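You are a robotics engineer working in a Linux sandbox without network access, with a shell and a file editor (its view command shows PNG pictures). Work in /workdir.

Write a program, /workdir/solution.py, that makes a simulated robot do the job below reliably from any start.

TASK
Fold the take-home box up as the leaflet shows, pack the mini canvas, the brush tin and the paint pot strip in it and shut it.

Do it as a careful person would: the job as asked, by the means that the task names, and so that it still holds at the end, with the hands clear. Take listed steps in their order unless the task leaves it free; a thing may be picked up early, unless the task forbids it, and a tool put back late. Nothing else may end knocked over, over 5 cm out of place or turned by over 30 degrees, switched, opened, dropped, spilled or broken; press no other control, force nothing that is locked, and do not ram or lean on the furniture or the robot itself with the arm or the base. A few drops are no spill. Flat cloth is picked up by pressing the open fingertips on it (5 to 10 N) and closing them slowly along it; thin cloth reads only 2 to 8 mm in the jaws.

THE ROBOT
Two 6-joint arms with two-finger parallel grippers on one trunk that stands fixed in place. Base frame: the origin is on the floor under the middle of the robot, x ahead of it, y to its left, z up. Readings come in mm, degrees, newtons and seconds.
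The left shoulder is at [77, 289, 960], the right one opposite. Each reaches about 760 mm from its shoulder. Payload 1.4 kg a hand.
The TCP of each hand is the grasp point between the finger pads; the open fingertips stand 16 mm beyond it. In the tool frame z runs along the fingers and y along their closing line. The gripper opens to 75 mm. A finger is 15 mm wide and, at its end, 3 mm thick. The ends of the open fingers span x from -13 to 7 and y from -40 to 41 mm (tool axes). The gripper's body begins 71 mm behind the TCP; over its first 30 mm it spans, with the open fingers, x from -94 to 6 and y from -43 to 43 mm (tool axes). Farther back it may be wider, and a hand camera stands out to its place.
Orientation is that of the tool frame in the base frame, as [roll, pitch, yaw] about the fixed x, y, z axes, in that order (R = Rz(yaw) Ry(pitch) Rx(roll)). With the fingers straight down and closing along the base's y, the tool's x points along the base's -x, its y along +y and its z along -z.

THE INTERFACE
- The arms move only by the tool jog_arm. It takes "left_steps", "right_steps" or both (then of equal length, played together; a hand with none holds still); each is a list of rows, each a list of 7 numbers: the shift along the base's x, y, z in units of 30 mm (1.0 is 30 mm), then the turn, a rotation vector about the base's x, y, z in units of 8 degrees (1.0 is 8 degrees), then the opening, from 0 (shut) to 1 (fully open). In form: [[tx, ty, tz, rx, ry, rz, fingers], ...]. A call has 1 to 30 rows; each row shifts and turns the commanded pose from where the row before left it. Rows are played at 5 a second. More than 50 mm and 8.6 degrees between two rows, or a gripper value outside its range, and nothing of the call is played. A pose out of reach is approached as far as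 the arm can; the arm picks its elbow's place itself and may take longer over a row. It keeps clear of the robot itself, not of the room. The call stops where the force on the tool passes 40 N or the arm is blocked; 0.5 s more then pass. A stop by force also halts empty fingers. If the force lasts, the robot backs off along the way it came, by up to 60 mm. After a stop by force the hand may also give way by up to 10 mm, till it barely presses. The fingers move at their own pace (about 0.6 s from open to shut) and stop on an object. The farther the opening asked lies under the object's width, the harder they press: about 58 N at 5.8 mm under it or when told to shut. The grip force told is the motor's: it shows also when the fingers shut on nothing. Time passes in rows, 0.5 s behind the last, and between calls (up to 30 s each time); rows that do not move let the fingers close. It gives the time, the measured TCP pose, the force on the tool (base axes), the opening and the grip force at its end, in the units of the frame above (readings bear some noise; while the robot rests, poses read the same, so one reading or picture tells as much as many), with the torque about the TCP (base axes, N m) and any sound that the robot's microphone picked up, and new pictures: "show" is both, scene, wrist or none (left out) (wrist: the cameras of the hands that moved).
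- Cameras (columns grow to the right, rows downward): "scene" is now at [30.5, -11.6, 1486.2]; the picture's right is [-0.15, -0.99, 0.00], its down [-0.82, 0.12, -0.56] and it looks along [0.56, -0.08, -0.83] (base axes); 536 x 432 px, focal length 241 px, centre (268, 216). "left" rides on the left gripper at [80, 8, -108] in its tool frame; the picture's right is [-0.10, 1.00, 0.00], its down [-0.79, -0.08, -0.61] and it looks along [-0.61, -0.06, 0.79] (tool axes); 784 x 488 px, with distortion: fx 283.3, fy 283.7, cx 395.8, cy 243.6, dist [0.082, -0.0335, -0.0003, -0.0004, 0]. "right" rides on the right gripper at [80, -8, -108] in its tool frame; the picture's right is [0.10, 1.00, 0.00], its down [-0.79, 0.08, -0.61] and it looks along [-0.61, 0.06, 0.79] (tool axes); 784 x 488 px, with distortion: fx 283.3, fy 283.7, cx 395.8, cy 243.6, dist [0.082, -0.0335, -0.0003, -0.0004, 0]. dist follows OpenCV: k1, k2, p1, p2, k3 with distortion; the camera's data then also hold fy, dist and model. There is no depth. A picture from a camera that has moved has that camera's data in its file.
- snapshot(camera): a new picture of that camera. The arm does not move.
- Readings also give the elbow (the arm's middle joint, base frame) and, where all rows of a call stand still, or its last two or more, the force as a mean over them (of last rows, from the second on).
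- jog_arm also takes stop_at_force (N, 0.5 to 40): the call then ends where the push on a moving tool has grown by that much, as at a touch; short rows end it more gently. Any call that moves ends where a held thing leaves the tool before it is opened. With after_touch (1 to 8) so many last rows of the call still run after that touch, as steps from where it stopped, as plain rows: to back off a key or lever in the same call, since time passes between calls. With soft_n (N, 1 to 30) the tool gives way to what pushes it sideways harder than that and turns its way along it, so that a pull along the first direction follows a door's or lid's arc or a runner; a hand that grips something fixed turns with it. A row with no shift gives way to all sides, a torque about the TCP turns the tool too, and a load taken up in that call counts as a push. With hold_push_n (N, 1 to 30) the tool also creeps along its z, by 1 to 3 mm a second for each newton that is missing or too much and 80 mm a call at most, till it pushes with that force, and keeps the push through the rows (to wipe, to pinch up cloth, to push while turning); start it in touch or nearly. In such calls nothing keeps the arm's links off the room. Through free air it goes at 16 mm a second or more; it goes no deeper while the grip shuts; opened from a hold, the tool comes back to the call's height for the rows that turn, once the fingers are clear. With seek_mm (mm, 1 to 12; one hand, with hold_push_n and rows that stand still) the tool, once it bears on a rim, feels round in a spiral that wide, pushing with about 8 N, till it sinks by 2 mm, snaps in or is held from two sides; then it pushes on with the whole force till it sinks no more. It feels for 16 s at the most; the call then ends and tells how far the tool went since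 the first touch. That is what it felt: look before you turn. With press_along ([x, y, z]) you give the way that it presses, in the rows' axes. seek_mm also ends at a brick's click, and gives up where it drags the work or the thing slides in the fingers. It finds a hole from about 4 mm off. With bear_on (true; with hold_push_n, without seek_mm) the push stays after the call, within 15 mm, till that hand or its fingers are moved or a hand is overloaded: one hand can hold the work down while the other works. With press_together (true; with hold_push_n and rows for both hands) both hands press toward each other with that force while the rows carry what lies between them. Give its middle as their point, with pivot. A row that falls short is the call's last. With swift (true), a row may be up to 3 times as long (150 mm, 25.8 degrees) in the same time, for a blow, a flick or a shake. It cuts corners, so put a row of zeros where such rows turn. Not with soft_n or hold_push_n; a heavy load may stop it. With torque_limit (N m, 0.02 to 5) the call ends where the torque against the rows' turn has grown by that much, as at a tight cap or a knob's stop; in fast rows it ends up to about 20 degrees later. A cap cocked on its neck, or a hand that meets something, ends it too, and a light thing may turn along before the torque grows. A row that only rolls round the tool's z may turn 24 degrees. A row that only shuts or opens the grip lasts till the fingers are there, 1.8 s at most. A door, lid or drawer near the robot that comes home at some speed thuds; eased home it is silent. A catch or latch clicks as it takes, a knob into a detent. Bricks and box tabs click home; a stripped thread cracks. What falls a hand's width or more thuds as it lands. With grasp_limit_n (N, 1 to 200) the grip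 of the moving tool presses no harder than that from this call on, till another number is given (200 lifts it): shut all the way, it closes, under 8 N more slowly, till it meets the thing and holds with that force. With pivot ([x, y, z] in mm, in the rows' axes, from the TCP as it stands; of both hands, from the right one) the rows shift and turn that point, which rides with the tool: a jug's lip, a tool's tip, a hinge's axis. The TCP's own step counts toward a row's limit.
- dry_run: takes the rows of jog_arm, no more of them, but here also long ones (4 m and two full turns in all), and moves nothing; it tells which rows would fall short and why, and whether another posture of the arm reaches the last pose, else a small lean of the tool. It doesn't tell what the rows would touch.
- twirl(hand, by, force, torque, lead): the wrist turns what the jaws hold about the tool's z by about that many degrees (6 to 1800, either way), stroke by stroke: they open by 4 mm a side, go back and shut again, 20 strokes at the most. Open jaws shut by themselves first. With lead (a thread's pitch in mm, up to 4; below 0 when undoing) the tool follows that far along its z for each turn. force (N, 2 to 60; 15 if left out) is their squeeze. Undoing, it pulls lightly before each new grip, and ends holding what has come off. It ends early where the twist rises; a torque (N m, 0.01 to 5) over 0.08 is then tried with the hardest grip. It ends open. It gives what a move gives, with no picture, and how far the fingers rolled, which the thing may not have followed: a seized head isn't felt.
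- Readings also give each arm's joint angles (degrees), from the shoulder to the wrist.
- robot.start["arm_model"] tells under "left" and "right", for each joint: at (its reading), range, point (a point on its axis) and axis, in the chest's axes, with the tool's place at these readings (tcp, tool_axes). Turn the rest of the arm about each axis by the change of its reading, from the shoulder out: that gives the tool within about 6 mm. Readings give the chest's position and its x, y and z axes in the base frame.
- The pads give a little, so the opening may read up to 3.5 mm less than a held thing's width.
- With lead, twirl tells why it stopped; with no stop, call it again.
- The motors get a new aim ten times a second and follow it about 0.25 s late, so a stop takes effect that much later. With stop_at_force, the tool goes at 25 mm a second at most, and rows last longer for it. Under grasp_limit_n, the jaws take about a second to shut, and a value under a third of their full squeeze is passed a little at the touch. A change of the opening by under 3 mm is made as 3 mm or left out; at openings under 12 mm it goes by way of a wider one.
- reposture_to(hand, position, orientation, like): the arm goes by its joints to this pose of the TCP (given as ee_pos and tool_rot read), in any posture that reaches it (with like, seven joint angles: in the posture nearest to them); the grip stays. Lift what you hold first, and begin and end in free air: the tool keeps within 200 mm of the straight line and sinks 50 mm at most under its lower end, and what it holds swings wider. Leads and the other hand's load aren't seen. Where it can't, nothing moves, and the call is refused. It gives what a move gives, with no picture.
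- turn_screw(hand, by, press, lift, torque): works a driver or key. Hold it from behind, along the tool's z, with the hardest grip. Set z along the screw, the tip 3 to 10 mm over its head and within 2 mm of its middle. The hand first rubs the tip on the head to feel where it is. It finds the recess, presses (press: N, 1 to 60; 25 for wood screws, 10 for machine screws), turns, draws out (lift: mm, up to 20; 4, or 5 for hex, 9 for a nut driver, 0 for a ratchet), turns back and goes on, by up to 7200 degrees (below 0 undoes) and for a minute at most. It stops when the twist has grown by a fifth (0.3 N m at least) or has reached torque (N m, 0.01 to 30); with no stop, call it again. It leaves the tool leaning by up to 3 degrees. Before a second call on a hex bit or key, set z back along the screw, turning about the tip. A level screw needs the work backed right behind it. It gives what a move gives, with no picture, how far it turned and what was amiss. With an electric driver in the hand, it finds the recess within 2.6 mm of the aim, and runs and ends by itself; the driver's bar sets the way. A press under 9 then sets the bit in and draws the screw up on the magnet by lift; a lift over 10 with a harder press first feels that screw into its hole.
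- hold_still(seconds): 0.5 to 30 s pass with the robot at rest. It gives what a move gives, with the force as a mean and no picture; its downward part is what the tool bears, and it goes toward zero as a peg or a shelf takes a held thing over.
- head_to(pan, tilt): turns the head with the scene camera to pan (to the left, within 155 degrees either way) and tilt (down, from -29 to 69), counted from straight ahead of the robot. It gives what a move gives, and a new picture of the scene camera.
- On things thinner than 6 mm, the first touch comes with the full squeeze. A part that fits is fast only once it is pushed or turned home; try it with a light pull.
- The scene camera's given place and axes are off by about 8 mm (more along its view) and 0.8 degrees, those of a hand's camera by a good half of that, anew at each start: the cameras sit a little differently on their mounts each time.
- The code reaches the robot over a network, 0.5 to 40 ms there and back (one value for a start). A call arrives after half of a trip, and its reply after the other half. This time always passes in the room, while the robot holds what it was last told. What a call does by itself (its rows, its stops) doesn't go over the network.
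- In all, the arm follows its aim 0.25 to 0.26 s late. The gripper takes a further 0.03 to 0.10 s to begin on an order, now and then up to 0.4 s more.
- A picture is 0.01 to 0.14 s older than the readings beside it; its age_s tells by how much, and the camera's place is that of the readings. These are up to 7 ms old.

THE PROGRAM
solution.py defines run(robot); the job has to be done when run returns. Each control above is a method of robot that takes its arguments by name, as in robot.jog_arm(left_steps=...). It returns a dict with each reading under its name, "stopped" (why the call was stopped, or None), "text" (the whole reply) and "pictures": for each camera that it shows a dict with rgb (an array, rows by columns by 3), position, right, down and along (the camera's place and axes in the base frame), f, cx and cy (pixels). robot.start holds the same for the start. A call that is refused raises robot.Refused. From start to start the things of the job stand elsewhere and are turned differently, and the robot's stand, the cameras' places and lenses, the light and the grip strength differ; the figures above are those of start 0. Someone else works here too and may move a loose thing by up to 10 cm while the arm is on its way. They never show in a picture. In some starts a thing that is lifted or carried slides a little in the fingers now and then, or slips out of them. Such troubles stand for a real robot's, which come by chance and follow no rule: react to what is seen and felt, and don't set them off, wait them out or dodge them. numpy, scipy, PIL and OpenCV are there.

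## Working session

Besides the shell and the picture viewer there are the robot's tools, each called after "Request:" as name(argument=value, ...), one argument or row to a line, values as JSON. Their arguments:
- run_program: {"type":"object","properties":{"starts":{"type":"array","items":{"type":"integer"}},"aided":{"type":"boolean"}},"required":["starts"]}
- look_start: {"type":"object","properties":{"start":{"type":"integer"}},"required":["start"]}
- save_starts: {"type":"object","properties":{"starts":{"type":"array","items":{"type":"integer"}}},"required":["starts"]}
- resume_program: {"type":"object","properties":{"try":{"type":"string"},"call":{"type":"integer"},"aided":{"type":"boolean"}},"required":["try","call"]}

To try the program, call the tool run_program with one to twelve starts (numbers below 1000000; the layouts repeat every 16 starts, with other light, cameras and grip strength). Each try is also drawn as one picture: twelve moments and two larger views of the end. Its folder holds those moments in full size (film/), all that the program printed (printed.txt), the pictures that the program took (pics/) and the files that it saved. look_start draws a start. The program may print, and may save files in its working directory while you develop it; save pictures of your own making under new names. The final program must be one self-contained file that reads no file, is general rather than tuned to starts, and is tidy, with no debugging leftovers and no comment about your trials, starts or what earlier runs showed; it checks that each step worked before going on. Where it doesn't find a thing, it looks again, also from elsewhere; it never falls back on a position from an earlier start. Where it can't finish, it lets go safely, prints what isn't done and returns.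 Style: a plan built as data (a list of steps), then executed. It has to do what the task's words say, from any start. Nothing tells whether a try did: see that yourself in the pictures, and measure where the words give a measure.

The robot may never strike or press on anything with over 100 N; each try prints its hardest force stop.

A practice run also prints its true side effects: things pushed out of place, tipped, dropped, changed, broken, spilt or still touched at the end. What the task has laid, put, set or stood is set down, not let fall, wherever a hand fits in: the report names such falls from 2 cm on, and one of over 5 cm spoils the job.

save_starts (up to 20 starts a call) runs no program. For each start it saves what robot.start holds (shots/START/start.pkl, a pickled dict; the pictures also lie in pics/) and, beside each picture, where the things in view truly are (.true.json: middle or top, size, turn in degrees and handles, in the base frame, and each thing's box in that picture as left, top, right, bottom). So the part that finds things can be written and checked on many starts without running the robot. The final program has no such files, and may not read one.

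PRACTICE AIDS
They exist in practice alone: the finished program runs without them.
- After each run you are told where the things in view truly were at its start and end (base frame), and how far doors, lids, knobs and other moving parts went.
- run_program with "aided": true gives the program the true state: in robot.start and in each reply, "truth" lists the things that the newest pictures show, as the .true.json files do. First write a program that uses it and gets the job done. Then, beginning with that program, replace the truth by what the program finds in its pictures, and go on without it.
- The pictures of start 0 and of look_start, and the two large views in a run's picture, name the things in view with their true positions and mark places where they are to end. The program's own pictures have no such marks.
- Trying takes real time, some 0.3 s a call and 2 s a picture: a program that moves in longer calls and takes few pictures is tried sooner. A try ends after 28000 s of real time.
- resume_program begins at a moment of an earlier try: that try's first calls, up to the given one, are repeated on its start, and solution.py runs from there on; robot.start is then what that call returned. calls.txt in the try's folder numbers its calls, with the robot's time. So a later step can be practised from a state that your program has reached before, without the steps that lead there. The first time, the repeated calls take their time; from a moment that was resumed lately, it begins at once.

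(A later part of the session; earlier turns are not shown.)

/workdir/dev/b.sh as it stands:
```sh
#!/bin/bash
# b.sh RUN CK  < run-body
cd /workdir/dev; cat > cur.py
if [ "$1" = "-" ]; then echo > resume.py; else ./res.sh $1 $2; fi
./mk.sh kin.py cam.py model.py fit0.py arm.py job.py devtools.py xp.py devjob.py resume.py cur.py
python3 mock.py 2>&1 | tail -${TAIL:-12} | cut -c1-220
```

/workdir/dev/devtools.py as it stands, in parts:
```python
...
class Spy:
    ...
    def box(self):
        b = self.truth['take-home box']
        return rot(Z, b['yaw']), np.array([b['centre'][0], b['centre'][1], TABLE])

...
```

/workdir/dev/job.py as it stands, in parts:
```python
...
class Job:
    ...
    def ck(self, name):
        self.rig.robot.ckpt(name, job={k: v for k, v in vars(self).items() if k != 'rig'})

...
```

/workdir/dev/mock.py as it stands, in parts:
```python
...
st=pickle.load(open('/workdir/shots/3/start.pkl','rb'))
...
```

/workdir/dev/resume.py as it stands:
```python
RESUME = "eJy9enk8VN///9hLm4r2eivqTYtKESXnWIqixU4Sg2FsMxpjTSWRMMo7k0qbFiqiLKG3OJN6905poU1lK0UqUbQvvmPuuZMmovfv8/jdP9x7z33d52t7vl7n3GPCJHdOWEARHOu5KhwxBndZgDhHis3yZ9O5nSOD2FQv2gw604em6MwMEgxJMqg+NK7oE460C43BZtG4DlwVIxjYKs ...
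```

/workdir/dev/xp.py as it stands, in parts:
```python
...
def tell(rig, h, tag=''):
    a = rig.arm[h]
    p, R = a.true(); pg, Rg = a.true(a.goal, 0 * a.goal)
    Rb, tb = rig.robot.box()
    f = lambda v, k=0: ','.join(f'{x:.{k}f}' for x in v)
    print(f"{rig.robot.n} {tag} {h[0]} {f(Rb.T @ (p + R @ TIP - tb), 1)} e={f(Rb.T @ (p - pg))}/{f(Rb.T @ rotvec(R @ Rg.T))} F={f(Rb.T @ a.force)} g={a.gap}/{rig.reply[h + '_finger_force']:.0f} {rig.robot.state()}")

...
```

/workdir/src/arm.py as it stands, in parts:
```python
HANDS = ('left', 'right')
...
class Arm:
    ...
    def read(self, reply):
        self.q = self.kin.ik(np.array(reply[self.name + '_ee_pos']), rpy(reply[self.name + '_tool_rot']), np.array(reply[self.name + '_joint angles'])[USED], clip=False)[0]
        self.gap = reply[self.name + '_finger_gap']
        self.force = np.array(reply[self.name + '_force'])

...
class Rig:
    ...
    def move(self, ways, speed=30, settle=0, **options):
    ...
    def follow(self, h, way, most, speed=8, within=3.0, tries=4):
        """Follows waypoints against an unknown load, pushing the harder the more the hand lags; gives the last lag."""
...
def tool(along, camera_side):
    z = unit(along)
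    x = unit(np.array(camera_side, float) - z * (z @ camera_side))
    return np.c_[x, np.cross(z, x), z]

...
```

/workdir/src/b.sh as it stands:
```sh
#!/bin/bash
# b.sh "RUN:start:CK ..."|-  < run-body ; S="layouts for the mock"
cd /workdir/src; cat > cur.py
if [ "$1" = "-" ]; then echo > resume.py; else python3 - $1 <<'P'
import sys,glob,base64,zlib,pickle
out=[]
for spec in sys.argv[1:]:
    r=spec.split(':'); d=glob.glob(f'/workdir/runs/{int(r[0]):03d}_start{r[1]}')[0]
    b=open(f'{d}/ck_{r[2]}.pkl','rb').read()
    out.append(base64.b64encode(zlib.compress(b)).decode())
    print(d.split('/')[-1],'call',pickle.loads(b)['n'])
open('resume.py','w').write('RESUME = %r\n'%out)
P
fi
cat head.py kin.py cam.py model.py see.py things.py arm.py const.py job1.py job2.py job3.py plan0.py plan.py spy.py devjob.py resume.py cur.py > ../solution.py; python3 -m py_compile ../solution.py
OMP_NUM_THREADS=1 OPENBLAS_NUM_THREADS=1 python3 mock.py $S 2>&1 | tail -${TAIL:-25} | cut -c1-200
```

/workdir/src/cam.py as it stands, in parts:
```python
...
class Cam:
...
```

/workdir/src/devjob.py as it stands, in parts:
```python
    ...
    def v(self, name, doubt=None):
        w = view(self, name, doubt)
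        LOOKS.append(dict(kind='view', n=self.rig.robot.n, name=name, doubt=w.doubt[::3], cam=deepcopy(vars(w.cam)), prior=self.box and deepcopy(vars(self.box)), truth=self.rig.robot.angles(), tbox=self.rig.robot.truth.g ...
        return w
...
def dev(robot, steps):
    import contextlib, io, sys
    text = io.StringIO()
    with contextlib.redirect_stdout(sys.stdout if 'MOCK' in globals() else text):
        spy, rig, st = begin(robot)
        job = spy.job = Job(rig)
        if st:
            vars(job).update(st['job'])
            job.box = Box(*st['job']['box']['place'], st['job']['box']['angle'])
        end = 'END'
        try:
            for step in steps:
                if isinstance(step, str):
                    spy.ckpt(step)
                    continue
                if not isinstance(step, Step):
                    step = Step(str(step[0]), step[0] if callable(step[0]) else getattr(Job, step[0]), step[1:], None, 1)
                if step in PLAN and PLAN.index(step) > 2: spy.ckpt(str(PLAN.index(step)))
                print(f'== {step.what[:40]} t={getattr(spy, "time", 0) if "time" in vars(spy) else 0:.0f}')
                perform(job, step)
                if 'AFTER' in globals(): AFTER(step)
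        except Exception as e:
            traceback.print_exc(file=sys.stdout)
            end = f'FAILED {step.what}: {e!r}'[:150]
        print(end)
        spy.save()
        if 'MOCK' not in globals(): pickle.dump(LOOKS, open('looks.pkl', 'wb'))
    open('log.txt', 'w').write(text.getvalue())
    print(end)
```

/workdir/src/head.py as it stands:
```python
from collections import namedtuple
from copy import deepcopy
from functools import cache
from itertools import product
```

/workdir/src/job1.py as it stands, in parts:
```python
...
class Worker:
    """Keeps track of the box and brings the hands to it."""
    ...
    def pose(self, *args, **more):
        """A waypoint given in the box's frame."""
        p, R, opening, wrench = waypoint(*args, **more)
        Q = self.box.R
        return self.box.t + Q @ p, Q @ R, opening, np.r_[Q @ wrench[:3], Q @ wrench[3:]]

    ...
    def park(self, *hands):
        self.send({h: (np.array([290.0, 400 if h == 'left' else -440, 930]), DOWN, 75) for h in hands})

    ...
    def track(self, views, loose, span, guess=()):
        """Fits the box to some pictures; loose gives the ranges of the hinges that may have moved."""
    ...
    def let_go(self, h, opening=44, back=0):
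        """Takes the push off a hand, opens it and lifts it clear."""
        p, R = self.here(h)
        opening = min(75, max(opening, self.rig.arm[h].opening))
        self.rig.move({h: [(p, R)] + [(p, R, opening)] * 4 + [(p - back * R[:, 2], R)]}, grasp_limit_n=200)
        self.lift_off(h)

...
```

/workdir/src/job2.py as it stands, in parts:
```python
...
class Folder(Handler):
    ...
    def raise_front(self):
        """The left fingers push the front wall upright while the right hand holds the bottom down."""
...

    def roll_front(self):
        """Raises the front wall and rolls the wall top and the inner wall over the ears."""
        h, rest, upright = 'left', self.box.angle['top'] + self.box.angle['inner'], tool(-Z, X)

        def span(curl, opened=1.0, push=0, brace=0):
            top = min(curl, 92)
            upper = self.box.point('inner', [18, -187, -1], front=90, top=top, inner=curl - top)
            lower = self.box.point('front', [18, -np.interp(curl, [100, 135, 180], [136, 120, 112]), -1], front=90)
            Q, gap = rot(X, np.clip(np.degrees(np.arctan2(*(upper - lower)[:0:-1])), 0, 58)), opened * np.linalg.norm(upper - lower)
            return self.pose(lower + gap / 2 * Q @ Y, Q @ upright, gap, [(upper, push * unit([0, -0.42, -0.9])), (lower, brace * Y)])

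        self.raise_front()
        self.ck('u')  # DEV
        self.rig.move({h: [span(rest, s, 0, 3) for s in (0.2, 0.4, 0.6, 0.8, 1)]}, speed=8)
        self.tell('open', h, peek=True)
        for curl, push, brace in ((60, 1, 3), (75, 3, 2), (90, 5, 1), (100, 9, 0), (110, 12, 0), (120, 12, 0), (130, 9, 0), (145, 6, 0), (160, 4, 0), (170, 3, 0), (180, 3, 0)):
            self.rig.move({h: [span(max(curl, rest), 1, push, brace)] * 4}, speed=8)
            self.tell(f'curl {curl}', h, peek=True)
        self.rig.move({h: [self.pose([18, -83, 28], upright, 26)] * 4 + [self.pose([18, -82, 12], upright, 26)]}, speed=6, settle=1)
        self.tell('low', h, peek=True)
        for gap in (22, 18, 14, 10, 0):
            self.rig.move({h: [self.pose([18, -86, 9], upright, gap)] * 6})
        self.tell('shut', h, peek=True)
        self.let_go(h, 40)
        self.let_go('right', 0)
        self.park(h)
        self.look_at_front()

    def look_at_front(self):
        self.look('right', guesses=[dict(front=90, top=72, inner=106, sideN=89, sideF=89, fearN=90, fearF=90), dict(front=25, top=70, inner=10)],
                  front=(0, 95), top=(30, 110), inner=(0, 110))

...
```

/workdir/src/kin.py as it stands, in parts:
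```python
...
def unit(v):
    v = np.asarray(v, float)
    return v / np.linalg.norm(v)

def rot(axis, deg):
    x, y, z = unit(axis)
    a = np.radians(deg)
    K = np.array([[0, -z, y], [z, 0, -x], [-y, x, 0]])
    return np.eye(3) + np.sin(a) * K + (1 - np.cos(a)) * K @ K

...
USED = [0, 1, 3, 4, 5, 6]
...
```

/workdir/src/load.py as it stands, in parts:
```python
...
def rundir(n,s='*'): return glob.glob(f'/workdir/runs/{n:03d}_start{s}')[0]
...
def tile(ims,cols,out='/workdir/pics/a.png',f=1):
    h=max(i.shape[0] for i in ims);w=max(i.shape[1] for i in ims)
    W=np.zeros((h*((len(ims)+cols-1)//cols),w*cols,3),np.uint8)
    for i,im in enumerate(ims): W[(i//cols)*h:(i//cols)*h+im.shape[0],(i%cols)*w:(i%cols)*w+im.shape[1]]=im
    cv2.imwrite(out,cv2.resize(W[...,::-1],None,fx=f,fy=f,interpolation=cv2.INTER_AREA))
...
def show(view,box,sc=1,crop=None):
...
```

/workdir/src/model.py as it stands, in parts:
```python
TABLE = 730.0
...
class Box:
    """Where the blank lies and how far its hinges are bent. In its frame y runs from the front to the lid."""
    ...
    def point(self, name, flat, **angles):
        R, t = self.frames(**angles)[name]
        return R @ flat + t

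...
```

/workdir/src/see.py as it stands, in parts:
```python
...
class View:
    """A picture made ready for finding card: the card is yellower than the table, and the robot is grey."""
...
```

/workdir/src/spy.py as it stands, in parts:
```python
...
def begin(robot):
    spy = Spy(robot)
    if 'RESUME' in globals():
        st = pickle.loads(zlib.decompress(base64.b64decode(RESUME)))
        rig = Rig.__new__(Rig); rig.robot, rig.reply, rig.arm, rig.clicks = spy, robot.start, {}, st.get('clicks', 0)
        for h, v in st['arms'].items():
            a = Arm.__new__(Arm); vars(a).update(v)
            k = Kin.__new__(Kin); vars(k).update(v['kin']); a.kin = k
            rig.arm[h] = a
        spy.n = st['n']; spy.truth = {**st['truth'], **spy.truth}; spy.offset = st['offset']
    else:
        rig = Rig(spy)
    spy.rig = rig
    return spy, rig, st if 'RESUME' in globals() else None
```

```bash
cd /workdir/src; python3 - <<'E'
s=open('spy.py').read()
s=s.replace("""        st = pickle.loads(zlib.decompress(base64.b64decode(RESUME)))
""","""        st = min((pickle.loads(zlib.decompress(base64.b64decode(r))) for r in RESUME), key=lambda st: sum(np.abs(st['arms'][h]['q'] - np.array(robot.start[h + '_joint angles'])[USED]).sum() for h in HANDS))
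""")
open('spy.py','w').write(s)
s=open('devjob.py').read()
s=s.replace("""    import contextlib, io, sys
""","""    import contextlib, io, sys, time
    began = time.strftime('%X')
""").replace("""    open('log.txt', 'w').write(text.getvalue())
""","""    open('log.txt', 'w').write(text.getvalue() + f"real {began} - {time.strftime('%X')}\\n")
""")
open('devjob.py','w').write(s)
s=open('job2.py').read()
a=s.index("    def roll_front(self):"); b=s.index("    def look_at_front(self):")
s=s[:a]+'''    def curl(self):
        """With one finger outside the upright front wall, the other rolls the wall top and the inner wall over the ears."""
        h, rest, upright = 'left', self.box.angle['top'] + self.box.angle['inner'], tool(-Z, X)

        def span(curl, opened=1.0, push=0, brace=0):
            top = min(curl, 92)
            upper = self.box.point('inner', [18, -187, -1], front=90, top=top, inner=curl - top)
            lower = self.box.point('front', [18, -np.interp(curl, [100, 135, 180], [136, 120, 112]), -1], front=90)
            Q, gap = rot(X, np.clip(np.degrees(np.arctan2(*(upper - lower)[:0:-1])), 0, 58)), opened * np.linalg.norm(upper - lower)
            return self.pose(lower + gap / 2 * Q @ Y, Q @ upright, gap, [(upper, push * unit([0, -0.42, -0.9])), (lower, brace * Y)])

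        self.rig.move({h: [span(rest, s, 0, 3) for s in (0.2, 0.4, 0.6, 0.8, 1)]}, speed=8)
        self.tell('open', h, peek=True)
        for curl, push, brace in ((60, 1, 3), (75, 3, 2), (90, 5, 1), (100, 9, 0), (110, 12, 0), (120, 12, 0), (130, 9, 0), (145, 6, 0), (160, 4, 0)):
            self.rig.move({h: [span(max(curl, rest), 1, push, brace)] * 4}, speed=8)
            self.tell(f'curl {curl}', h, peek=True)
        self.rig.follow(h, [self.pose([18, -81, 18], upright, 26)], 14, within=4)
        self.tell('low', h, peek=True)

    def iron(self, h, grip, press):
        """Squeezes the double wall at its foot and strokes it downward, which drives the tabs into their slots."""
        def at(y, z, opening, press=0):
            tip = np.array([18, y, z])
            return self.pose(tip, tool(-Z, X), opening, [(tip, -press * Z)])

        self.rig.move({h: [at(-83, 20, 22)] * 3}, speed=6, settle=1, grasp_limit_n=30)
        self.tell('ready', h, peek=True)
        for y, gap in ((-85, 18), (-87, 13), (-88, 0), (-88, 0)):
            self.rig.move({h: [at(y, 20, gap)] * 5})
        self.tell('shut', h, peek=True)
        self.rig.move({h: [at(-88, 20, 0)] * 4}, grasp_limit_n=grip)
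        for k in (0.33, 0.66, 1):
            self.rig.move({h: [at(-88, 12, 0, k * press)] * 4}, speed=4)
            self.tell(f'iron {grip} {k * press:.0f}', h, peek=True)
        self.rig.move({h: [at(-88, 12, 14, press / 2)] * 4 + [at(-86, 14, 18)] * 3}, speed=4)
        self.tell('eased', h, peek=True)

    def roll_front(self):
        """Raises the front wall, rolls it over the ears and clicks its tabs home."""
        self.raise_front()
        self.ck('u')  # DEV
        self.curl()
        self.ck('c')  # DEV
        for grip, press in ((8, 24), (5, 24), (12, 30)):
            if self.rig.clicks < 2:
                self.iron('left', grip, press)
        self.let_go('left', 40)
        self.let_go('right', 0)
        self.park('left')
        self.look_at_front()

'''+s[b:]
open('job2.py','w').write(s)
E
cat > /tmp/body.py <<'E'
def exp(self):
    self.curl()
    self.ck('c')
    for grip, press in ((8, 24), (5, 24), (12, 30)):
        if self.rig.clicks < 2:
            self.iron('left', grip, press)
    self.let_go('left', 40)
    self.let_go('right', 0)
    self.park('left')
    self.look_at_front()
def run(robot): dev(robot, [(exp,)])
E
FAST=1 S=3 ./b.sh "79:3:u 79:6:u 79:14:u" < /tmp/body.py
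```

```text
079_start3 call 397
079_start6 call 409
079_start14 call 489
mock 3: sim 81s cpu 0.6s
```

Request:
resume_program(
  try="079_start3",
  call=397,
  aided=true,
)

```text
start 3: the program ran to its end; ended at 772 s after 69 calls; force stops 0; side effects: none; picture: runs/080_start3/film.png
truly, at the start (base frame, mm): take-home box middle [417.0, -124.0, 731.0], turned 177.0 degrees; mini canvas middle [399.0, 162.0, 738.0], turned -160.0 degrees; take-home box inside top [417.0, -126.0, 733.0], turned 177.0 degrees; brush tin middle [417.0, 246.0, 738.0], turned 3.0 degrees; paint pot strip middle [281.0, 88.0, 739.0], turned -134.0 degrees; take-home box inner wall middle [427.0, 54.0, 731.0], turned to -0.0 degrees (shut 90.0, open 0.0); take-home box right side middle [304.0, -118.0, 731.0], turned to 0.0 degrees (shut 90.0, open 0.0); take-home box wall top middle [425.0, 24.0, 731.0], turned to -0.0 degrees (shut 90.0, open 0.0); take-home box right front ear middle [311.0, 0.0, 731.0], turned to -0.0 degrees (shut 90.0, open 0.0); take-home box front wall middle [423.0, -6.0, 731.0], turned to -0.0 degrees (shut 90.0, open 0.0); take-home box right back ear middle [298.0, -235.0, 731.0], turned to 0.0 degrees (shut 90.0, open 0.0); take-home box back wall middle [411.0, -242.0, 731.0], turned to -0.0 degrees (shut 90.0, open 0.0); take-home box left front ear middle [536.0, -12.0, 731.0], turned to -0.0 degrees (shut 90.0, open 0.0); take-home box left side middle [530.0, -130.0, 731.0], turned to 0.0 degrees (shut 90.0, open 0.0); box leaflet middle [657.0, 44.0, 863.0], turned -90.0 degrees; take-home box right lid wing middle [302.0, -353.0, 731.0], turned to 0.0 degrees (shut 90.0, open 0.0)
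truly, at the end (base frame, mm): take-home box middle [382.0, -159.0, 731.0], turned 178.0 degrees; mini canvas middle [399.0, 162.0, 738.0], turned -160.0 degrees; take-home box inside top [382.0, -161.0, 733.0], turned 178.0 degrees; brush tin middle [417.0, 246.0, 738.0], turned 3.0 degrees; paint pot strip middle [288.0, 177.0, 739.0], turned -132.0 degrees; take-home box right back ear middle [322.0, -243.0, 759.0], turned to 94.9 degrees (shut 90.0, open 0.0); take-home box right side middle [295.0, -157.0, 758.0], turned to 88.8 degrees (shut 90.0, open 0.0); take-home box left back ear middle [437.0, -247.0, 759.0], turned to 94.7 degrees (shut 90.0, open 0.0); take-home box back wall middle [379.0, -278.0, 732.0], turned to 0.2 degrees (shut 90.0, open 0.0); take-home box wall top middle [385.0, -71.0, 785.0], turned to 80.2 degrees (shut 90.0, open 0.0); take-home box left side middle [469.0, -162.0, 758.0], turned to 88.8 degrees (shut 90.0, open 0.0); take-home box right front ear middle [328.0, -69.0, 759.0], turned to 89.6 degrees (shut 90.0, open 0.0); take-home box inner wall middle [385.0, -75.0, 760.0], turned to 98.9 degrees (shut 90.0, open 0.0); take-home box front wall middle [385.0, -68.0, 758.0], turned to 89.5 degrees (shut 90.0, open 0.0); take-home box lid middle [375.0, -391.0, 732.0], turned to -0.2 degrees (shut 90.0, open 0.0); take-home box right lid wing middle [272.0, -391.0, 732.0], turned to 0.1 degrees (shut 90.0, open 0.0)
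truly, parts that move: take-home box inner wall turns from 90 (shut) to 0 (open) degrees: -0 at the start, -0 to 107.6 on the way, 98.9 at the end; take-home box right side turns from 90 (shut) to 0 (open) degrees: 0 at the start, 0 to 135.2 on the way, 88.8 at the end; take-home box wall top turns from 90 (shut) to 0 (open) degrees: -0 at the start, -0.3 to 86.6 on the way, 80.2 at the end; take-home box right front ear turns from 90 (shut) to 0 (open) degrees: -0 at the start, -1.8 to 144.6 on the way, 89.6 at the end; take-home box front wall turns from 90 (shut) to 0 (open) degrees: -0 at the start, -2.1 to 92.1 on the way, 89.5 at the end; take-home box right back ear turns from 90 (shut) to 0 (open) degrees: 0 at the start, -1.8 to 161.9 on the way, 94.9 at the end; take-home box back wall turns from 90 (shut) to 0 (open) degrees: -0 at the start, -1.6 to 2 on the way, 0.2 at the end; take-home box left front ear turns from 90 (shut) to 0 (open) degrees: -0 at the start, -0 to 147 on the way, 89.6 at the end
END
```

Request:
resume_program(
  try="079_start6",
  call=409,
  aided=true,
)

```text
start 6: the program ran to its end; ended at 753 s after 49 calls; force stops 0; side effects: none; picture: runs/081_start6/film.png
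truly, at the start (base frame, mm): take-home box middle [351.0, -124.0, 731.0], turned 152.0 degrees; mini canvas middle [306.0, 176.0, 738.0], turned 157.0 degrees; take-home box inside top [350.0, -126.0, 733.0], turned 152.0 degrees; brush tin middle [402.0, 156.0, 738.0], turned 76.0 degrees; paint pot strip middle [472.0, 198.0, 739.0], turned -101.0 degrees; take-home box right side middle [252.0, -70.0, 731.0], turned to -0.0 degrees (shut 90.0, open 0.0); take-home box front wall middle [407.0, -20.0, 731.0], turned to -0.0 degrees (shut 90.0, open 0.0); take-home box right front ear middle [308.0, 33.0, 731.0], turned to -0.0 degrees (shut 90.0, open 0.0); take-home box wall top middle [422.0, 6.0, 731.0], turned to -0.0 degrees (shut 90.0, open 0.0); take-home box back wall middle [295.0, -228.0, 731.0], turned to -0.0 degrees (shut 90.0, open 0.0); take-home box right back ear middle [196.0, -174.0, 731.0], turned to 0.0 degrees (shut 90.0, open 0.0); take-home box left side middle [451.0, -178.0, 731.0], turned to -0.0 degrees (shut 90.0, open 0.0); take-home box inner wall middle [436.0, 32.0, 731.0], turned to -0.0 degrees (shut 90.0, open 0.0); take-home box left front ear middle [506.0, -75.0, 731.0], turned to -0.0 degrees (shut 90.0, open 0.0); take-home box left back ear middle [395.0, -281.0, 731.0], turned to 0.0 degrees (shut 90.0, open 0.0); take-home box lid middle [241.0, -328.0, 731.0], turned to -0.0 degrees (shut 90.0, open 0.0)
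truly, at the end (base frame, mm): take-home box middle [388.0, -161.0, 731.0], turned 178.0 degrees; mini canvas middle [306.0, 176.0, 738.0], turned 157.0 degrees; take-home box inside top [388.0, -163.0, 733.0], turned 178.0 degrees; brush tin middle [402.0, 156.0, 738.0], turned 76.0 degrees; paint pot strip middle [472.0, 198.0, 739.0], turned -101.0 degrees; take-home box right back ear middle [327.0, -244.0, 759.0], turned to 94.5 degrees (shut 90.0, open 0.0); take-home box right side middle [301.0, -157.0, 758.0], turned to 88.8 degrees (shut 90.0, open 0.0); take-home box left back ear middle [442.0, -251.0, 759.0], turned to 91.5 degrees (shut 90.0, open 0.0); take-home box back wall middle [383.0, -279.0, 732.0], turned to 0.2 degrees (shut 90.0, open 0.0); take-home box wall top middle [392.0, -72.0, 785.0], turned to 81.2 degrees (shut 90.0, open 0.0); take-home box left side middle [475.0, -165.0, 758.0], turned to 88.8 degrees (shut 90.0, open 0.0); take-home box right front ear middle [334.0, -70.0, 759.0], turned to 89.6 degrees (shut 90.0, open 0.0); take-home box inner wall middle [392.0, -76.0, 759.0], turned to 97.9 degrees (shut 90.0, open 0.0); take-home box front wall middle [392.0, -69.0, 758.0], turned to 89.5 degrees (shut 90.0, open 0.0); take-home box lid middle [378.0, -392.0, 732.0], turned to -0.2 degrees (shut 90.0, open 0.0); take-home box right lid wing middle [276.0, -391.0, 732.0], turned to 0.4 degrees (shut 90.0, open 0.0)
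truly, parts that move: take-home box right side turns from 90 (shut) to 0 (open) degrees: -0 at the start, -0 to 135.2 on the way, 88.8 at the end; take-home box front wall turns from 90 (shut) to 0 (open) degrees: -0 at the start, -3.9 to 92.4 on the way, 89.5 at the end; take-home box right front ear turns from 90 (shut) to 0 (open) degrees: -0 at the start, -1.7 to 144.3 on the way, 89.6 at the end; take-home box wall top turns from 90 (shut) to 0 (open) degrees: -0 at the start, -0.2 to 94.2 on the way, 81.2 at the end; take-home box back wall turns from 90 (shut) to 0 (open) degrees: -0 at the start, -0.6 to 2.4 on the way, 0.2 at the end; take-home box right back ear turns from 90 (shut) to 0 (open) degrees: 0 at the start, -1.7 to 164.7 on the way, 94.5 at the end; take-home box left side turns from 90 (shut) to 0 (open) degrees: -0 at the start, -0 to 135.1 on the way, 88.8 at the end; take-home box inner wall turns from 90 (shut) to 0 (open) degrees: -0 at the start, -0 to 108 on the way, 97.9 at the end
END
```

```bash
cd /workdir; for d in runs/080* runs/081*; do echo $d; cut -c1-170 $d/log.txt; done
```

```text
runs/080_start3
== <function exp at 0x7f1b329263e0> t=0
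399 open l 17,-80,65 e=-1,1,-2/-0,1,0 F=0,-3,-2 g=51.6/0 sideN=76 sideF=78 fearN=90 fearF=89 bearN=95 bearF=95 front=84 top=45 inner=2 box=382,-161,731,178,0
401 curl 60 l 17,-70,66 e=-1,5,4/2,1,-1 F=3,-4,2 g=48.7/1 fearN=103 fearF=101 front=92 top=47 inner=4
403 curl 75 l 16,-68,60 e=-2,4,3/1,1,-0 F=2,-2,3 g=48.8/1 sideN=80 sideF=81 fearN=105 fearF=103 top=60 inner=7
405 curl 90 l 17,-69,57 e=-1,3,6/1,-0,0 F=3,-2,6 g=46.1/2 sideN=83 sideF=84 fearN=108 fearF=105 top=66 inner=13
407 curl 100 l 15,-71,49 e=-3,1,1/0,0,0 F=3,-0,9 g=46.3/3 sideN=89 sideF=89 front=90 top=75 inner=24
409 curl 110 l 17,-92,18 e=-1,-18,-24/-5,0,0 F=-1,3,4 g=43.7/2 fearN=90 fearF=90 front=89 top=87 inner=78
411 curl 120 l 18,-90,15 e=-0,-16,-23/-4,-0,0 F=2,2,4 g=41.2/3 
413 curl 130 l 18,-89,14 e=0,-13,-19/-3,-0,0 F=2,-0,4 g=38.5/1 
415 curl 145 l 19,-86,14 e=1,-7,-14/-2,-0,0 F=3,-2,2 g=31.7/1 inner=79
417 curl 160 l 18,-83,14 e=0,-0,-12/-1,1,-1 F=-3,8,-2 g=24.0/1 
421 low l 20,-81,14 e=1,-0,-4/0,-0,-0 F=2,1,-2 g=27.2/1 top=85 inner=76
CKPT c 421 424 ready l 20,-83,15 e=1,0,-5/0,-0,0 F=2,1,-4 g=20.5/4 inner=81
   ! 425 stopped in row 3 (left hand): the held thing left the tool; the comman
430 shut l 14,-87,27 e=-3,1,7/0,1,0 F=-4,5,-1 g=8.8/27 top=72 inner=108
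433 iron 8 8 l 15,-87,17 e=-3,1,5/0,1,0 F=1,-1,11 g=9.5/10 top=75 inner=105
435 iron 8 16 l 14,-86,3 e=-4,2,-9/-0,1,0 F=-0,2,16 g=9.3/8 top=80 inner=100
437 iron 8 24 l 15,-87,1 e=-2,1,-11/-0,1,0 F=-2,1,23 g=9.3/9 
439 eased l 16,-89,10 e=-2,-3,-4/-1,0,0 F=-1,-0,1 g=18.4/0 
442 ready l 16,-82,25 e=-2,1,5/0,0,0 F=-1,-1,-1 g=22.4/0 
447 shut l 15,-87,26 e=-2,1,6/0,0,-0 F=-0,3,1 g=8.9/33 
450 iron 5 8 l 15,-86,24 e=-3,1,12/0,1,-0 F=-2,3,15 g=8.9/33 
452 iron 5 16 l 16,-87,23 e=-2,1,11/0,0,-0 F=-1,3,22 g=8.9/33 
454 iron 5 24 l 17,-87,22 e=-1,1,10/0,0,-0 F=-1,2,28 g=8.9/33 
   ! 455  heard: click, click
456 eased l 19,-87,13 e=1,-1,-1/-1,-0,0 F=3,-4,-0 g=18.0/0 inner=99 box=382,-159,731,178,0
466 unexplained front 25 
466 unexplained inner 9 
466 unexplained fearF 82 
466 look [415,301|91,77%] off=4.9,-0.8,0.1 bearF:101/95 top:73/80 inner:107/99 
END
real 19:34:40 - 19:38:00
runs/081_start6
== <function exp at 0x7fe37a7263e0> t=0
411 open l 17,-82,65 e=-1,-1,-2/0,1,0 F=-0,-2,-3 g=50.8/0 sideN=75 sideF=76 fearN=89 fearF=88 bearN=95 bearF=92 front=83 top=46 inner=2 box=388,-162,731,178,0
413 curl 60 l 18,-69,65 e=-0,5,3/1,0,-0 F=2,-3,2 g=50.8/0 sideN=77 sideF=78 fearN=104 fearF=104 front=92 top=50
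415 curl 75 l 18,-70,60 e=-0,2,3/1,0,-0 F=3,-1,3 g=48.0/1 sideN=80 sideF=80 fearN=106 fearF=106 top=61 inner=7
417 curl 90 l 18,-69,59 e=0,2,7/2,-0,-0 F=3,-1,6 g=45.1/2 sideN=82 sideF=82 fearN=111 fearF=110 top=64 inner=12
419 curl 100 l 17,-71,58 e=-1,1,10/1,-0,-0 F=3,-0,12 g=45.3/3 sideN=83 inner=19
421 curl 110 l 17,-75,47 e=-1,-3,4/1,-1,-0 F=2,3,14 g=42.9/3 sideN=92 sideF=92 fearN=106 fearF=106 front=86 top=84 inner=22
423 curl 120 l 17,-75,47 e=-1,-2,9/1,-1,-0 F=2,2,15 g=42.9/2 
425 curl 130 l 17,-76,47 e=-2,-1,14/2,-1,0 F=3,0,13 g=40.5/13 fearN=105 fearF=105 top=82 inner=26
427 curl 145 l 17,-76,46 e=-1,2,18/2,-1,0 F=-3,3,14 g=33.7/12 fearN=104 fearF=104 top=71 inner=42
429 curl 160 l 16,-84,36 e=-2,-2,11/0,0,0 F=-0,4,5 g=23.8/2 sideN=89 sideF=89 fearN=90 fearF=90 front=88 top=89 inner=59
431 low l 18,-83,18 e=0,-2,-0/-0,-0,-0 F=1,1,4 g=27.1/1 top=94 inner=66
CKPT c 431    ! 432 stopped in row 4 (left hand): the held thing left the tool; the comman
434 ready l 18,-82,19 e=0,1,1/0,-0,0 F=2,-1,1 g=21.8/1 top=78 inner=83
439 shut l 17,-88,20 e=-1,-0,0/0,-0,1 F=0,-0,-0 g=8.8/29 front=90 top=72 inner=108
442 iron 8 8 l 17,-87,19 e=-1,1,7/0,0,1 F=-1,2,13 g=9.2/10 top=75 inner=105
   ! 443  heard: click, click
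444 iron 8 16 l 16,-87,4 e=-2,1,-8/0,1,1 F=-0,2,13 g=9.5/10 top=82 inner=98
446 iron 8 24 l 18,-88,2 e=-0,0,-10/-0,0,1 F=-1,2,24 g=9.2/8 
448 eased l 17,-90,8 e=-1,-4,-6/-1,-0,0 F=3,-4,0 g=18.5/0 
458 unexplained front 25 
458 unexplained inner 10 
458 unexplained sideN 69 
458 unexplained fearN 82 
458 unexplained fearF 78 
458 unexplained sideN 69 
458 look [391,341|93,85%] off=3.2,-1.5,0.1 fearN:85/90 fearF:83/90 bearN:98/94 bearF:98/92 top:75/81 inner:106/98 
END
real 19:59:21 - 20:01:59
```

```bash
cd /workdir; for d in runs/077* runs/079* runs/080*; do echo $d $(stat -c %y $d/solution.py | cut -c12-19) $(stat -c %y $d/log.txt | cut -c12-19) $(stat -c %y $d/film.png | cut -c12-19) $(tail -1 $d/calls.txt); done; ls -la --time-style=full-iso runs/079_start3/pics | sed -n '4p;40p;80p;$p' | cut -c30-; ls -la --time-style=full-iso runs/079_start3/ck_* | cut -c30-100 | sort -k3 | sed -n '1p;8p;$p'; ls -d runs/* | awk -F_ '{print $1}' | uniq -c | awk '$1>3'; du -sh runs; df -h . | tail -1
```

```text
runs/077_start0 18:03:39 18:03:45 00:00:00 2 2.8 s snapshot
runs/077_start12 18:03:39 18:03:45 00:00:00 2 3.2 s snapshot
runs/077_start14 18:03:41 18:03:46 00:00:00 2 2.4 s snapshot
runs/079_start14 18:24:29 18:59:57 00:00:00 684 1141.8 s snapshot
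runs/079_start3 18:24:29 19:07:08 00:00:00 792 1358.8 s snapshot
runs/079_start6 18:24:29 18:54:55 00:00:00 595 923.4 s snapshot
runs/079_start9 18:24:28 18:41:37 00:00:00 350 586.1 s snapshot
runs/080_start3 19:14:35 19:38:00 00:00:00 466 771.7 s snapshot
75 1970-01-01 00:00:00.000000000 +0000 000_left.json
76 1970-01-01 00:00:00.000000000 +0000 067_right.json
74 1970-01-01 00:00:00.000000000 +0000 164_right.json
49 1970-01-01 00:00:00.000000000 +0000 835_scene.png
6 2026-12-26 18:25:24.122171262 +0000 runs/079_start3/ck_3.pkl
9 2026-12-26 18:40:26.220036714 +0000 runs/079_start3/ck_10.pkl
2 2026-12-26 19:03:16.952086814 +0000 runs/079_start3/ck_24.pkl
      4 runs/022
     10 runs/076
      4 runs/079
2.6G	runs
/dev/vda        252G  4.0G   78G   5% /
```

```bash
cd /workdir/src; cat cam.py | head -50; cat > lk.py <<'E'
exec(open('head.py').read()); exec(open('load.py').read())
for f in ('const','job1'): exec(compile(open(f+'.py').read(),f+'.py','exec'))
def mkview(r):
    cam=Cam.__new__(Cam); vars(cam).update(deepcopy(r['cam']))
    return View(cam,np.r_[r['prior']['place'][:2],TABLE],tuple(r['doubt']))
def cases(run,s):
    L=pickle.load(open(rundir(run,s)+'/looks.pkl','rb')); out=[]
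    for i,r in enumerate(L):
        if r['kind']=='look':
            vs=L[i+1:i+2+len(r['hands'])]
            nxt=next((v for v in L[i+2+len(r['hands']):i+4+len(r['hands'])] if v['kind']=='view' and v['name']!='scene'),None)
            if nxt is not None and (max(abs(nxt['truth'][k]-vs[-1]['truth'][k]) for k in vs[-1]['truth'])>2 or np.abs(np.array(nxt['tbox']['centre'])-vs[-1]['tbox']['centre']).max()>1): nxt=None
            out.append(dict(id=(run,s,vs[-1]['n']),views=vs,next=nxt,k=r['k'],prior=vs[0]['prior'],truth=vs[-1]['truth'],tbox=vs[-1]['tbox'],offset=vs[-1]['offset']))
    return out
def worker(c):
    w=Worker(None); w.box=Box(*c['prior']['place'],c['prior']['angle']); w.tell=lambda *a,**k: None
    return w
def errs(c,box,lim=6): return {k:(round(box.angle[k]),round(v)) for k,v in c['truth'].items() if abs(box.angle[k]-v)>lim}
E
cat > t3.py <<'E'
exec(open('lk.py').read())
ims=[]
for s,n in ((3,111),(3,621),(6,206),(6,453)):
    c=[c for c in cases(79,s) if c['id'][2]==n][0]
    w=worker(c); k=dict(c['k']); k.pop('guesses',None)
    fit=w.track([mkview(v) for v in c['views']],k,30); print(c['id'],errs(c,fit.box))
    ims.append(show(fit.views[0],fit.box,2,(900,620)))
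tile(ims,2,f=0.9)
E
python3 t3.py
```

```text
import cv2

class Cam:
    def __init__(self, pic):
        self.rgb = np.asarray(pic['rgb'])
        self.t = np.array(pic['position'], float)
        u, _, v = np.linalg.svd(np.array([pic['right'], pic['down'], pic['along']], float).T)
        self.R = u @ v
        self.f = np.array([pic['f'], pic.get('fy', pic['f'])], float)
        self.c = np.array([pic['cx'], pic['cy']], float)
        self.k = np.array(pic.get('dist', np.zeros(5)), float)
        self.pivot = self.t.copy()
        self.mask = np.zeros(self.rgb.shape[:2], np.uint8)

    def nudge(self, by):
        """Turns the camera about its pivot and shifts it."""
        Q = from_rotvec(by[:3])
        self.R, self.t = Q @ self.R, self.pivot + Q @ (self.t - self.pivot) + by[3:]
        self.pivot = self.pivot + by[3:]

    def lens(self, p):
        x, y = p[..., 0] / p[..., 2], p[..., 1] / p[..., 2]
        r2 = x * x + y * y
        s = np.minimum(r2, 2.6)
        g = 1 + s * (self.k[0] + s * (self.k[1] + s * self.k[4]))
        u = x * g + 2 * self.k[2] * x * y + self.k[3] * (r2 + 2 * x * x)
        v = y * g + self.k[2] * (r2 + 2 * y * y) + 2 * self.k[3] * x * y
        return np.stack([u, v], -1) * self.f + self.c

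    def project(self, P):
        p = (np.asarray(P, float) - self.t) @ self.R
        p[..., 2] = np.maximum(p[..., 2], 1.0)
        return self.lens(p)

    def ray(self, uv):
        uv = np.asarray(uv, float)
        p = np.concatenate([(uv - self.c) / self.f, np.ones(uv.shape[:-1] + (1,))], -1)
        for _ in range(15):
            p[..., :2] += (uv - self.lens(p)) / self.f
        return p @ self.R.T

    def on_plane(self, uv, z):
        d = self.ray(uv)
        return self.t + d * ((z - self.t[2]) / d[..., 2:3])

    def warp(self, P, img=None):
        uv = self.project(P).astype(np.float32)
        return cv2.remap(self.rgb if img is None else img, uv[..., 0], uv[..., 1], cv2.INTER_LINEAR)
(79, 3, 111) {'sideF': (48, 27)}
(79, 3, 621) {'fearF': (84, 90), 'bearF': (102, 94), 'top': (81, 93), 'inner': (103, 86), 'wingF': (90, 73)}
(79, 6, 206) {'bearN': (-1, 95)}
(79, 6, 453) {'fearN': (103, 84), 'fearF': (102, 86), 'front': (93, 52), 'top': (33, 48), 'inner': (0, 61)}
```

View /workdir/pics/a.png

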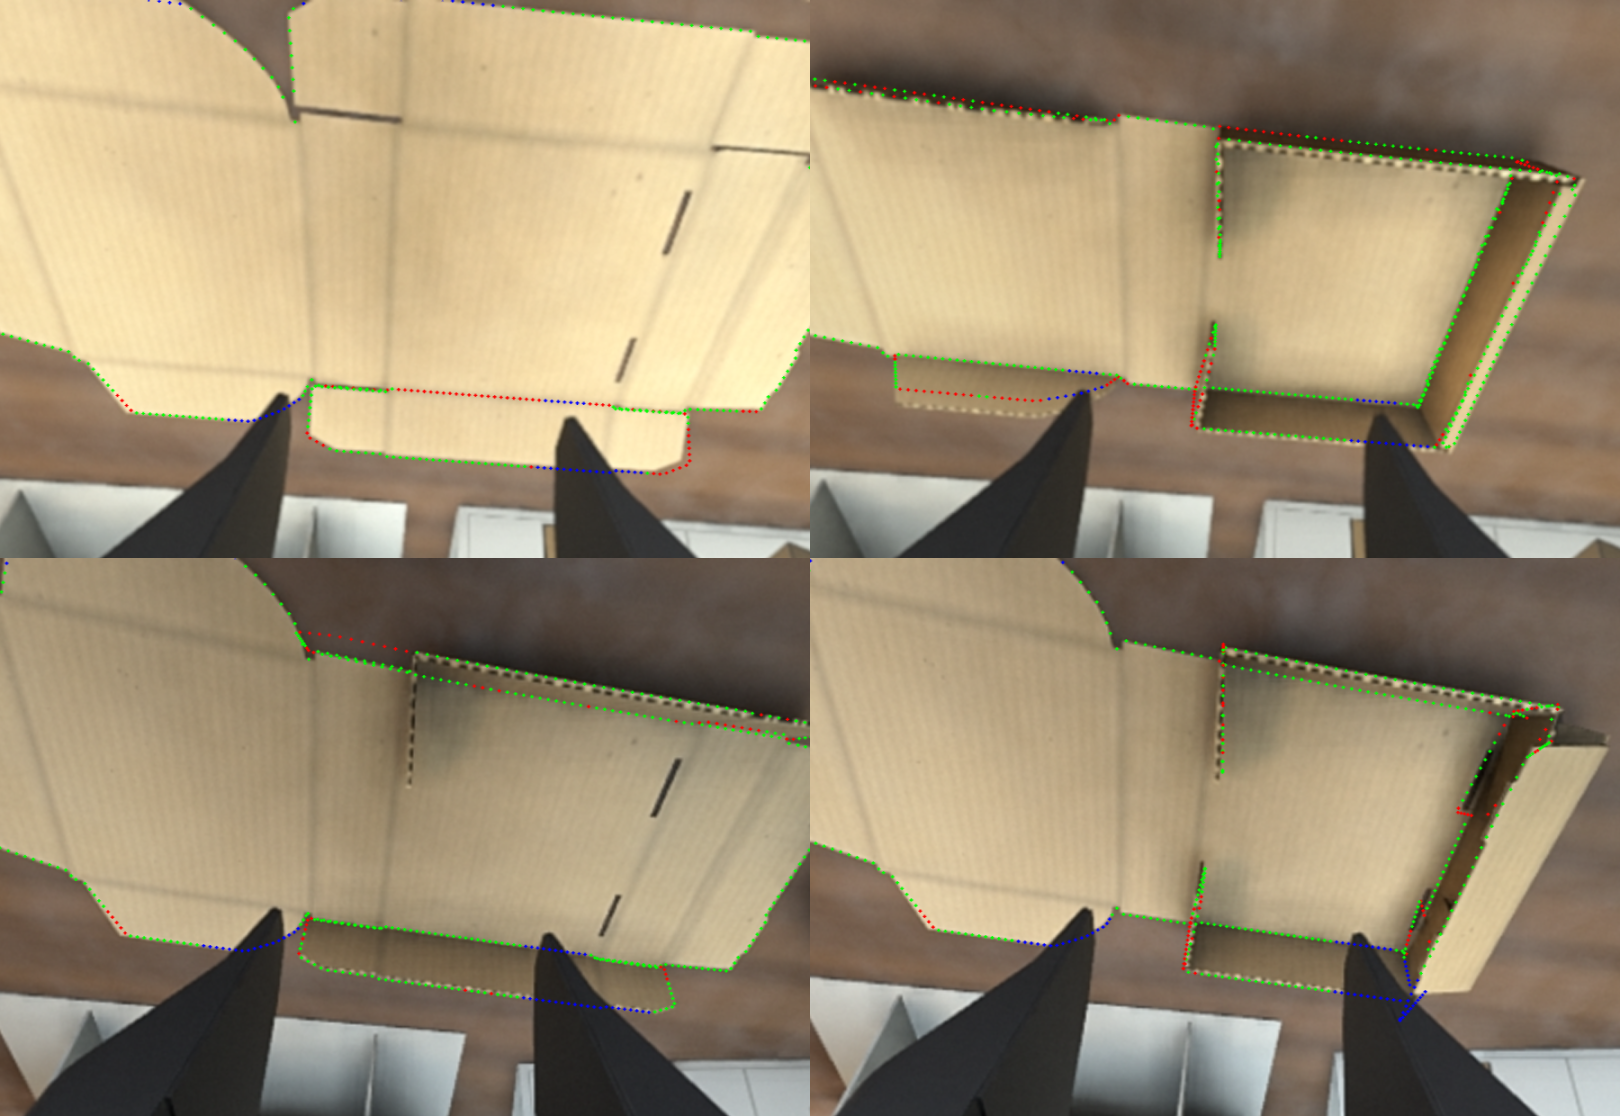

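```bash
cd /workdir/src; cat > t3.py <<'E'
exec(open('lk.py').read())
from multiprocessing import Pool
def one(s):
    out=[]
    for c in cases(79,s):
        if c['next'] is None or c['id'][1:]>(14,660): continue
        k=dict(c['k']); k.pop('guesses',None)
        if not k and c['id'][2] not in (621,632,137,148): continue
        w=worker(c)
        a=w.track([mkview(v) for v in c['views']],k,30)
        b=w.track([mkview(v) for v in [c['next']]+c['views']],k,30)
        skip=lambda e: {n:v for n,v in e.items() if n in k or abs(v[0]-v[1])>10 and n not in('top','inner')}
        ea,eb=skip(errs(c,a.box,4)),skip(errs(c,b.box,4))
        if ea or eb: out.append(f"{c['id'][1:]} {c['next']['name'][0]} {ea} -> {eb} {b.hits} {np.round(100*b.share)}".replace("'",''))
    return '\n'.join(out)
print('\n'.join(Pool(2).map(one,(3,6,9,14))))
E
OMP_NUM_THREADS=1 python3 t3.py
```

```text
(3, 98) r {sideF: (17, 21)} -> {} [109 246 225] [99. 94. 97.]
(3, 111) r {sideF: (48, 27)} -> {} [116 240 227] [99. 94. 99.]
(3, 137) r {sideF: (46, 36)} -> {sideF: (29, 36)} [111 255 234] [90. 95. 98.]
(3, 301) l {fearF: (79, 84)} -> {} [205 389 292] [89. 89. 80.]
(3, 348) r {front: (9, 3)} -> {front: (9, 3)} [157 383 296] [76. 89. 80.]
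(3, 371) r {front: (4, 0), top: (18, 41), inner: (17, 1)} -> {front: (5, 0), top: (16, 41), inner: (19, 1)} [257 404 313] [88. 93. 83.]
(3, 441) r {} -> {front: (85, 90)} [277 445 347] [80. 93. 80.]
(3, 477) r {top: (83, 93), inner: (99, 86)} -> {top: (79, 93), inner: (101, 86)} [224 384 310] [88. 82. 76.]
(3, 554) r {wingF: (40, 30)} -> {} [139 428 307] [87. 88. 80.]
(3, 567) r {wingF: (80, 86)} -> {} [138 471 303] [76. 89. 78.]
(3, 579) r {} -> {wingF: (87, 92)} [101 467 325] [49. 89. 80.]
(3, 621) r {flap: (9, 14), wingF: (90, 73)} -> {flap: (8, 14), wingF: (90, 73)} [236 500 318] [81. 88. 71.]
(3, 632) r {wingF: (89, 73)} -> {wingF: (122, 73)} [ 39 518 341] [16. 90. 74.]
(3, 647) r {wingF: (122, 73)} -> {wingF: (127, 73)} [265 476 345] [85. 85. 75.]
(3, 750) l {flap: (42, 15), wingF: (125, 73)} -> {flap: (40, 15), wingF: (125, 73)} [187 365 376] [78. 84. 73.]
(3, 771) l {flap: (42, 13), wingF: (124, 73)} -> {flap: (42, 13), wingF: (124, 73)} [166 353 459] [74. 80. 76.]
(6, 93) r {sideF: (48, 28)} -> {} [ 95 217 211] [98. 97. 99.]
(6, 119) r {sideF: (46, 38)} -> {} [ 93 231 210] [ 98.  96. 100.]
(6, 206) r {bearN: (-1, 95)} -> {bearN: (-1, 95)} [143 369 224] [79. 90. 73.]
(6, 250) l {fearF: (80, 85)} -> {} [211 373 258] [90. 90. 75.]
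(6, 298) r {front: (9, 2)} -> {front: (9, 2)} [131 369 269] [67. 91. 79.]
(6, 321) r {top: (14, 36), inner: (15, 1)} -> {front: (4, 0), top: (14, 36), inner: (16, 1)} [190 385 283] [87. 93. 82.]
(6, 356) r {top: (18, 35), inner: (13, 1)} -> {top: (16, 35), inner: (14, 1)} [174 389 292] [90. 94. 80.]
(6, 382) r {top: (23, 42), inner: (14, 1)} -> {top: (22, 42), inner: (15, 1)} [246 390 289] [91. 94. 80.]
(6, 453) r {fearN: (103, 84), fearF: (102, 86), front: (93, 52), top: (33, 48), inner: (0, 61)} -> {fearF: (50, 86), top: (90, 48), inner: (17, 61)} [193 397 286] [81. 88. 84.]
(6, 526) r {top: (50, 76), inner: (39, 99)} -> {front: (40, 34), top: (46, 76), inner: (41, 99)} [242 383 310] [85. 83. 78.]
(6, 559) r {top: (56, 76), inner: (39, 98)} -> {top: (57, 76), inner: (37, 98)} [230 375 313] [77. 81. 80.]
(9, 129) r {sideF: (44, 34)} -> {} [ 86 244 232] [100.  94.  96.]
(14, 167) r {sideF: (47, 37)} -> {} [ 94 257 219] [100.  94.  98.]
(14, 180) r {sideF: (45, 36)} -> {} [ 99 195 217] [94. 96. 99.]
(14, 203) r {sideF: (45, 37)} -> {} [101 198 216] [98. 95. 99.]
(14, 367) l {fearF: (79, 83)} -> {} [235 378 313] [92. 90. 85.]
(14, 438) r {front: (8, 3)} -> {front: (8, 3)} [173 369 295] [75. 86. 86.]
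(14, 464) r {top: (19, 38), inner: (15, 1)} -> {front: (5, 0), top: (17, 38), inner: (17, 1)} [254 389 334] [89. 89. 88.]
(14, 535) r {top: (74, 80), inner: (105, 99)} -> {front: (97, 90), top: (32, 80), inner: (53, 99)} [174 342 314] [83. 80. 75.]
(14, 559) r {wingF: (21, 14)} -> {} [ 94 375 342] [76. 84. 83.]
(14, 572) r {wingF: (42, 33)} -> {wingF: (41, 33)} [222 421 284] [90. 93. 75.]
```

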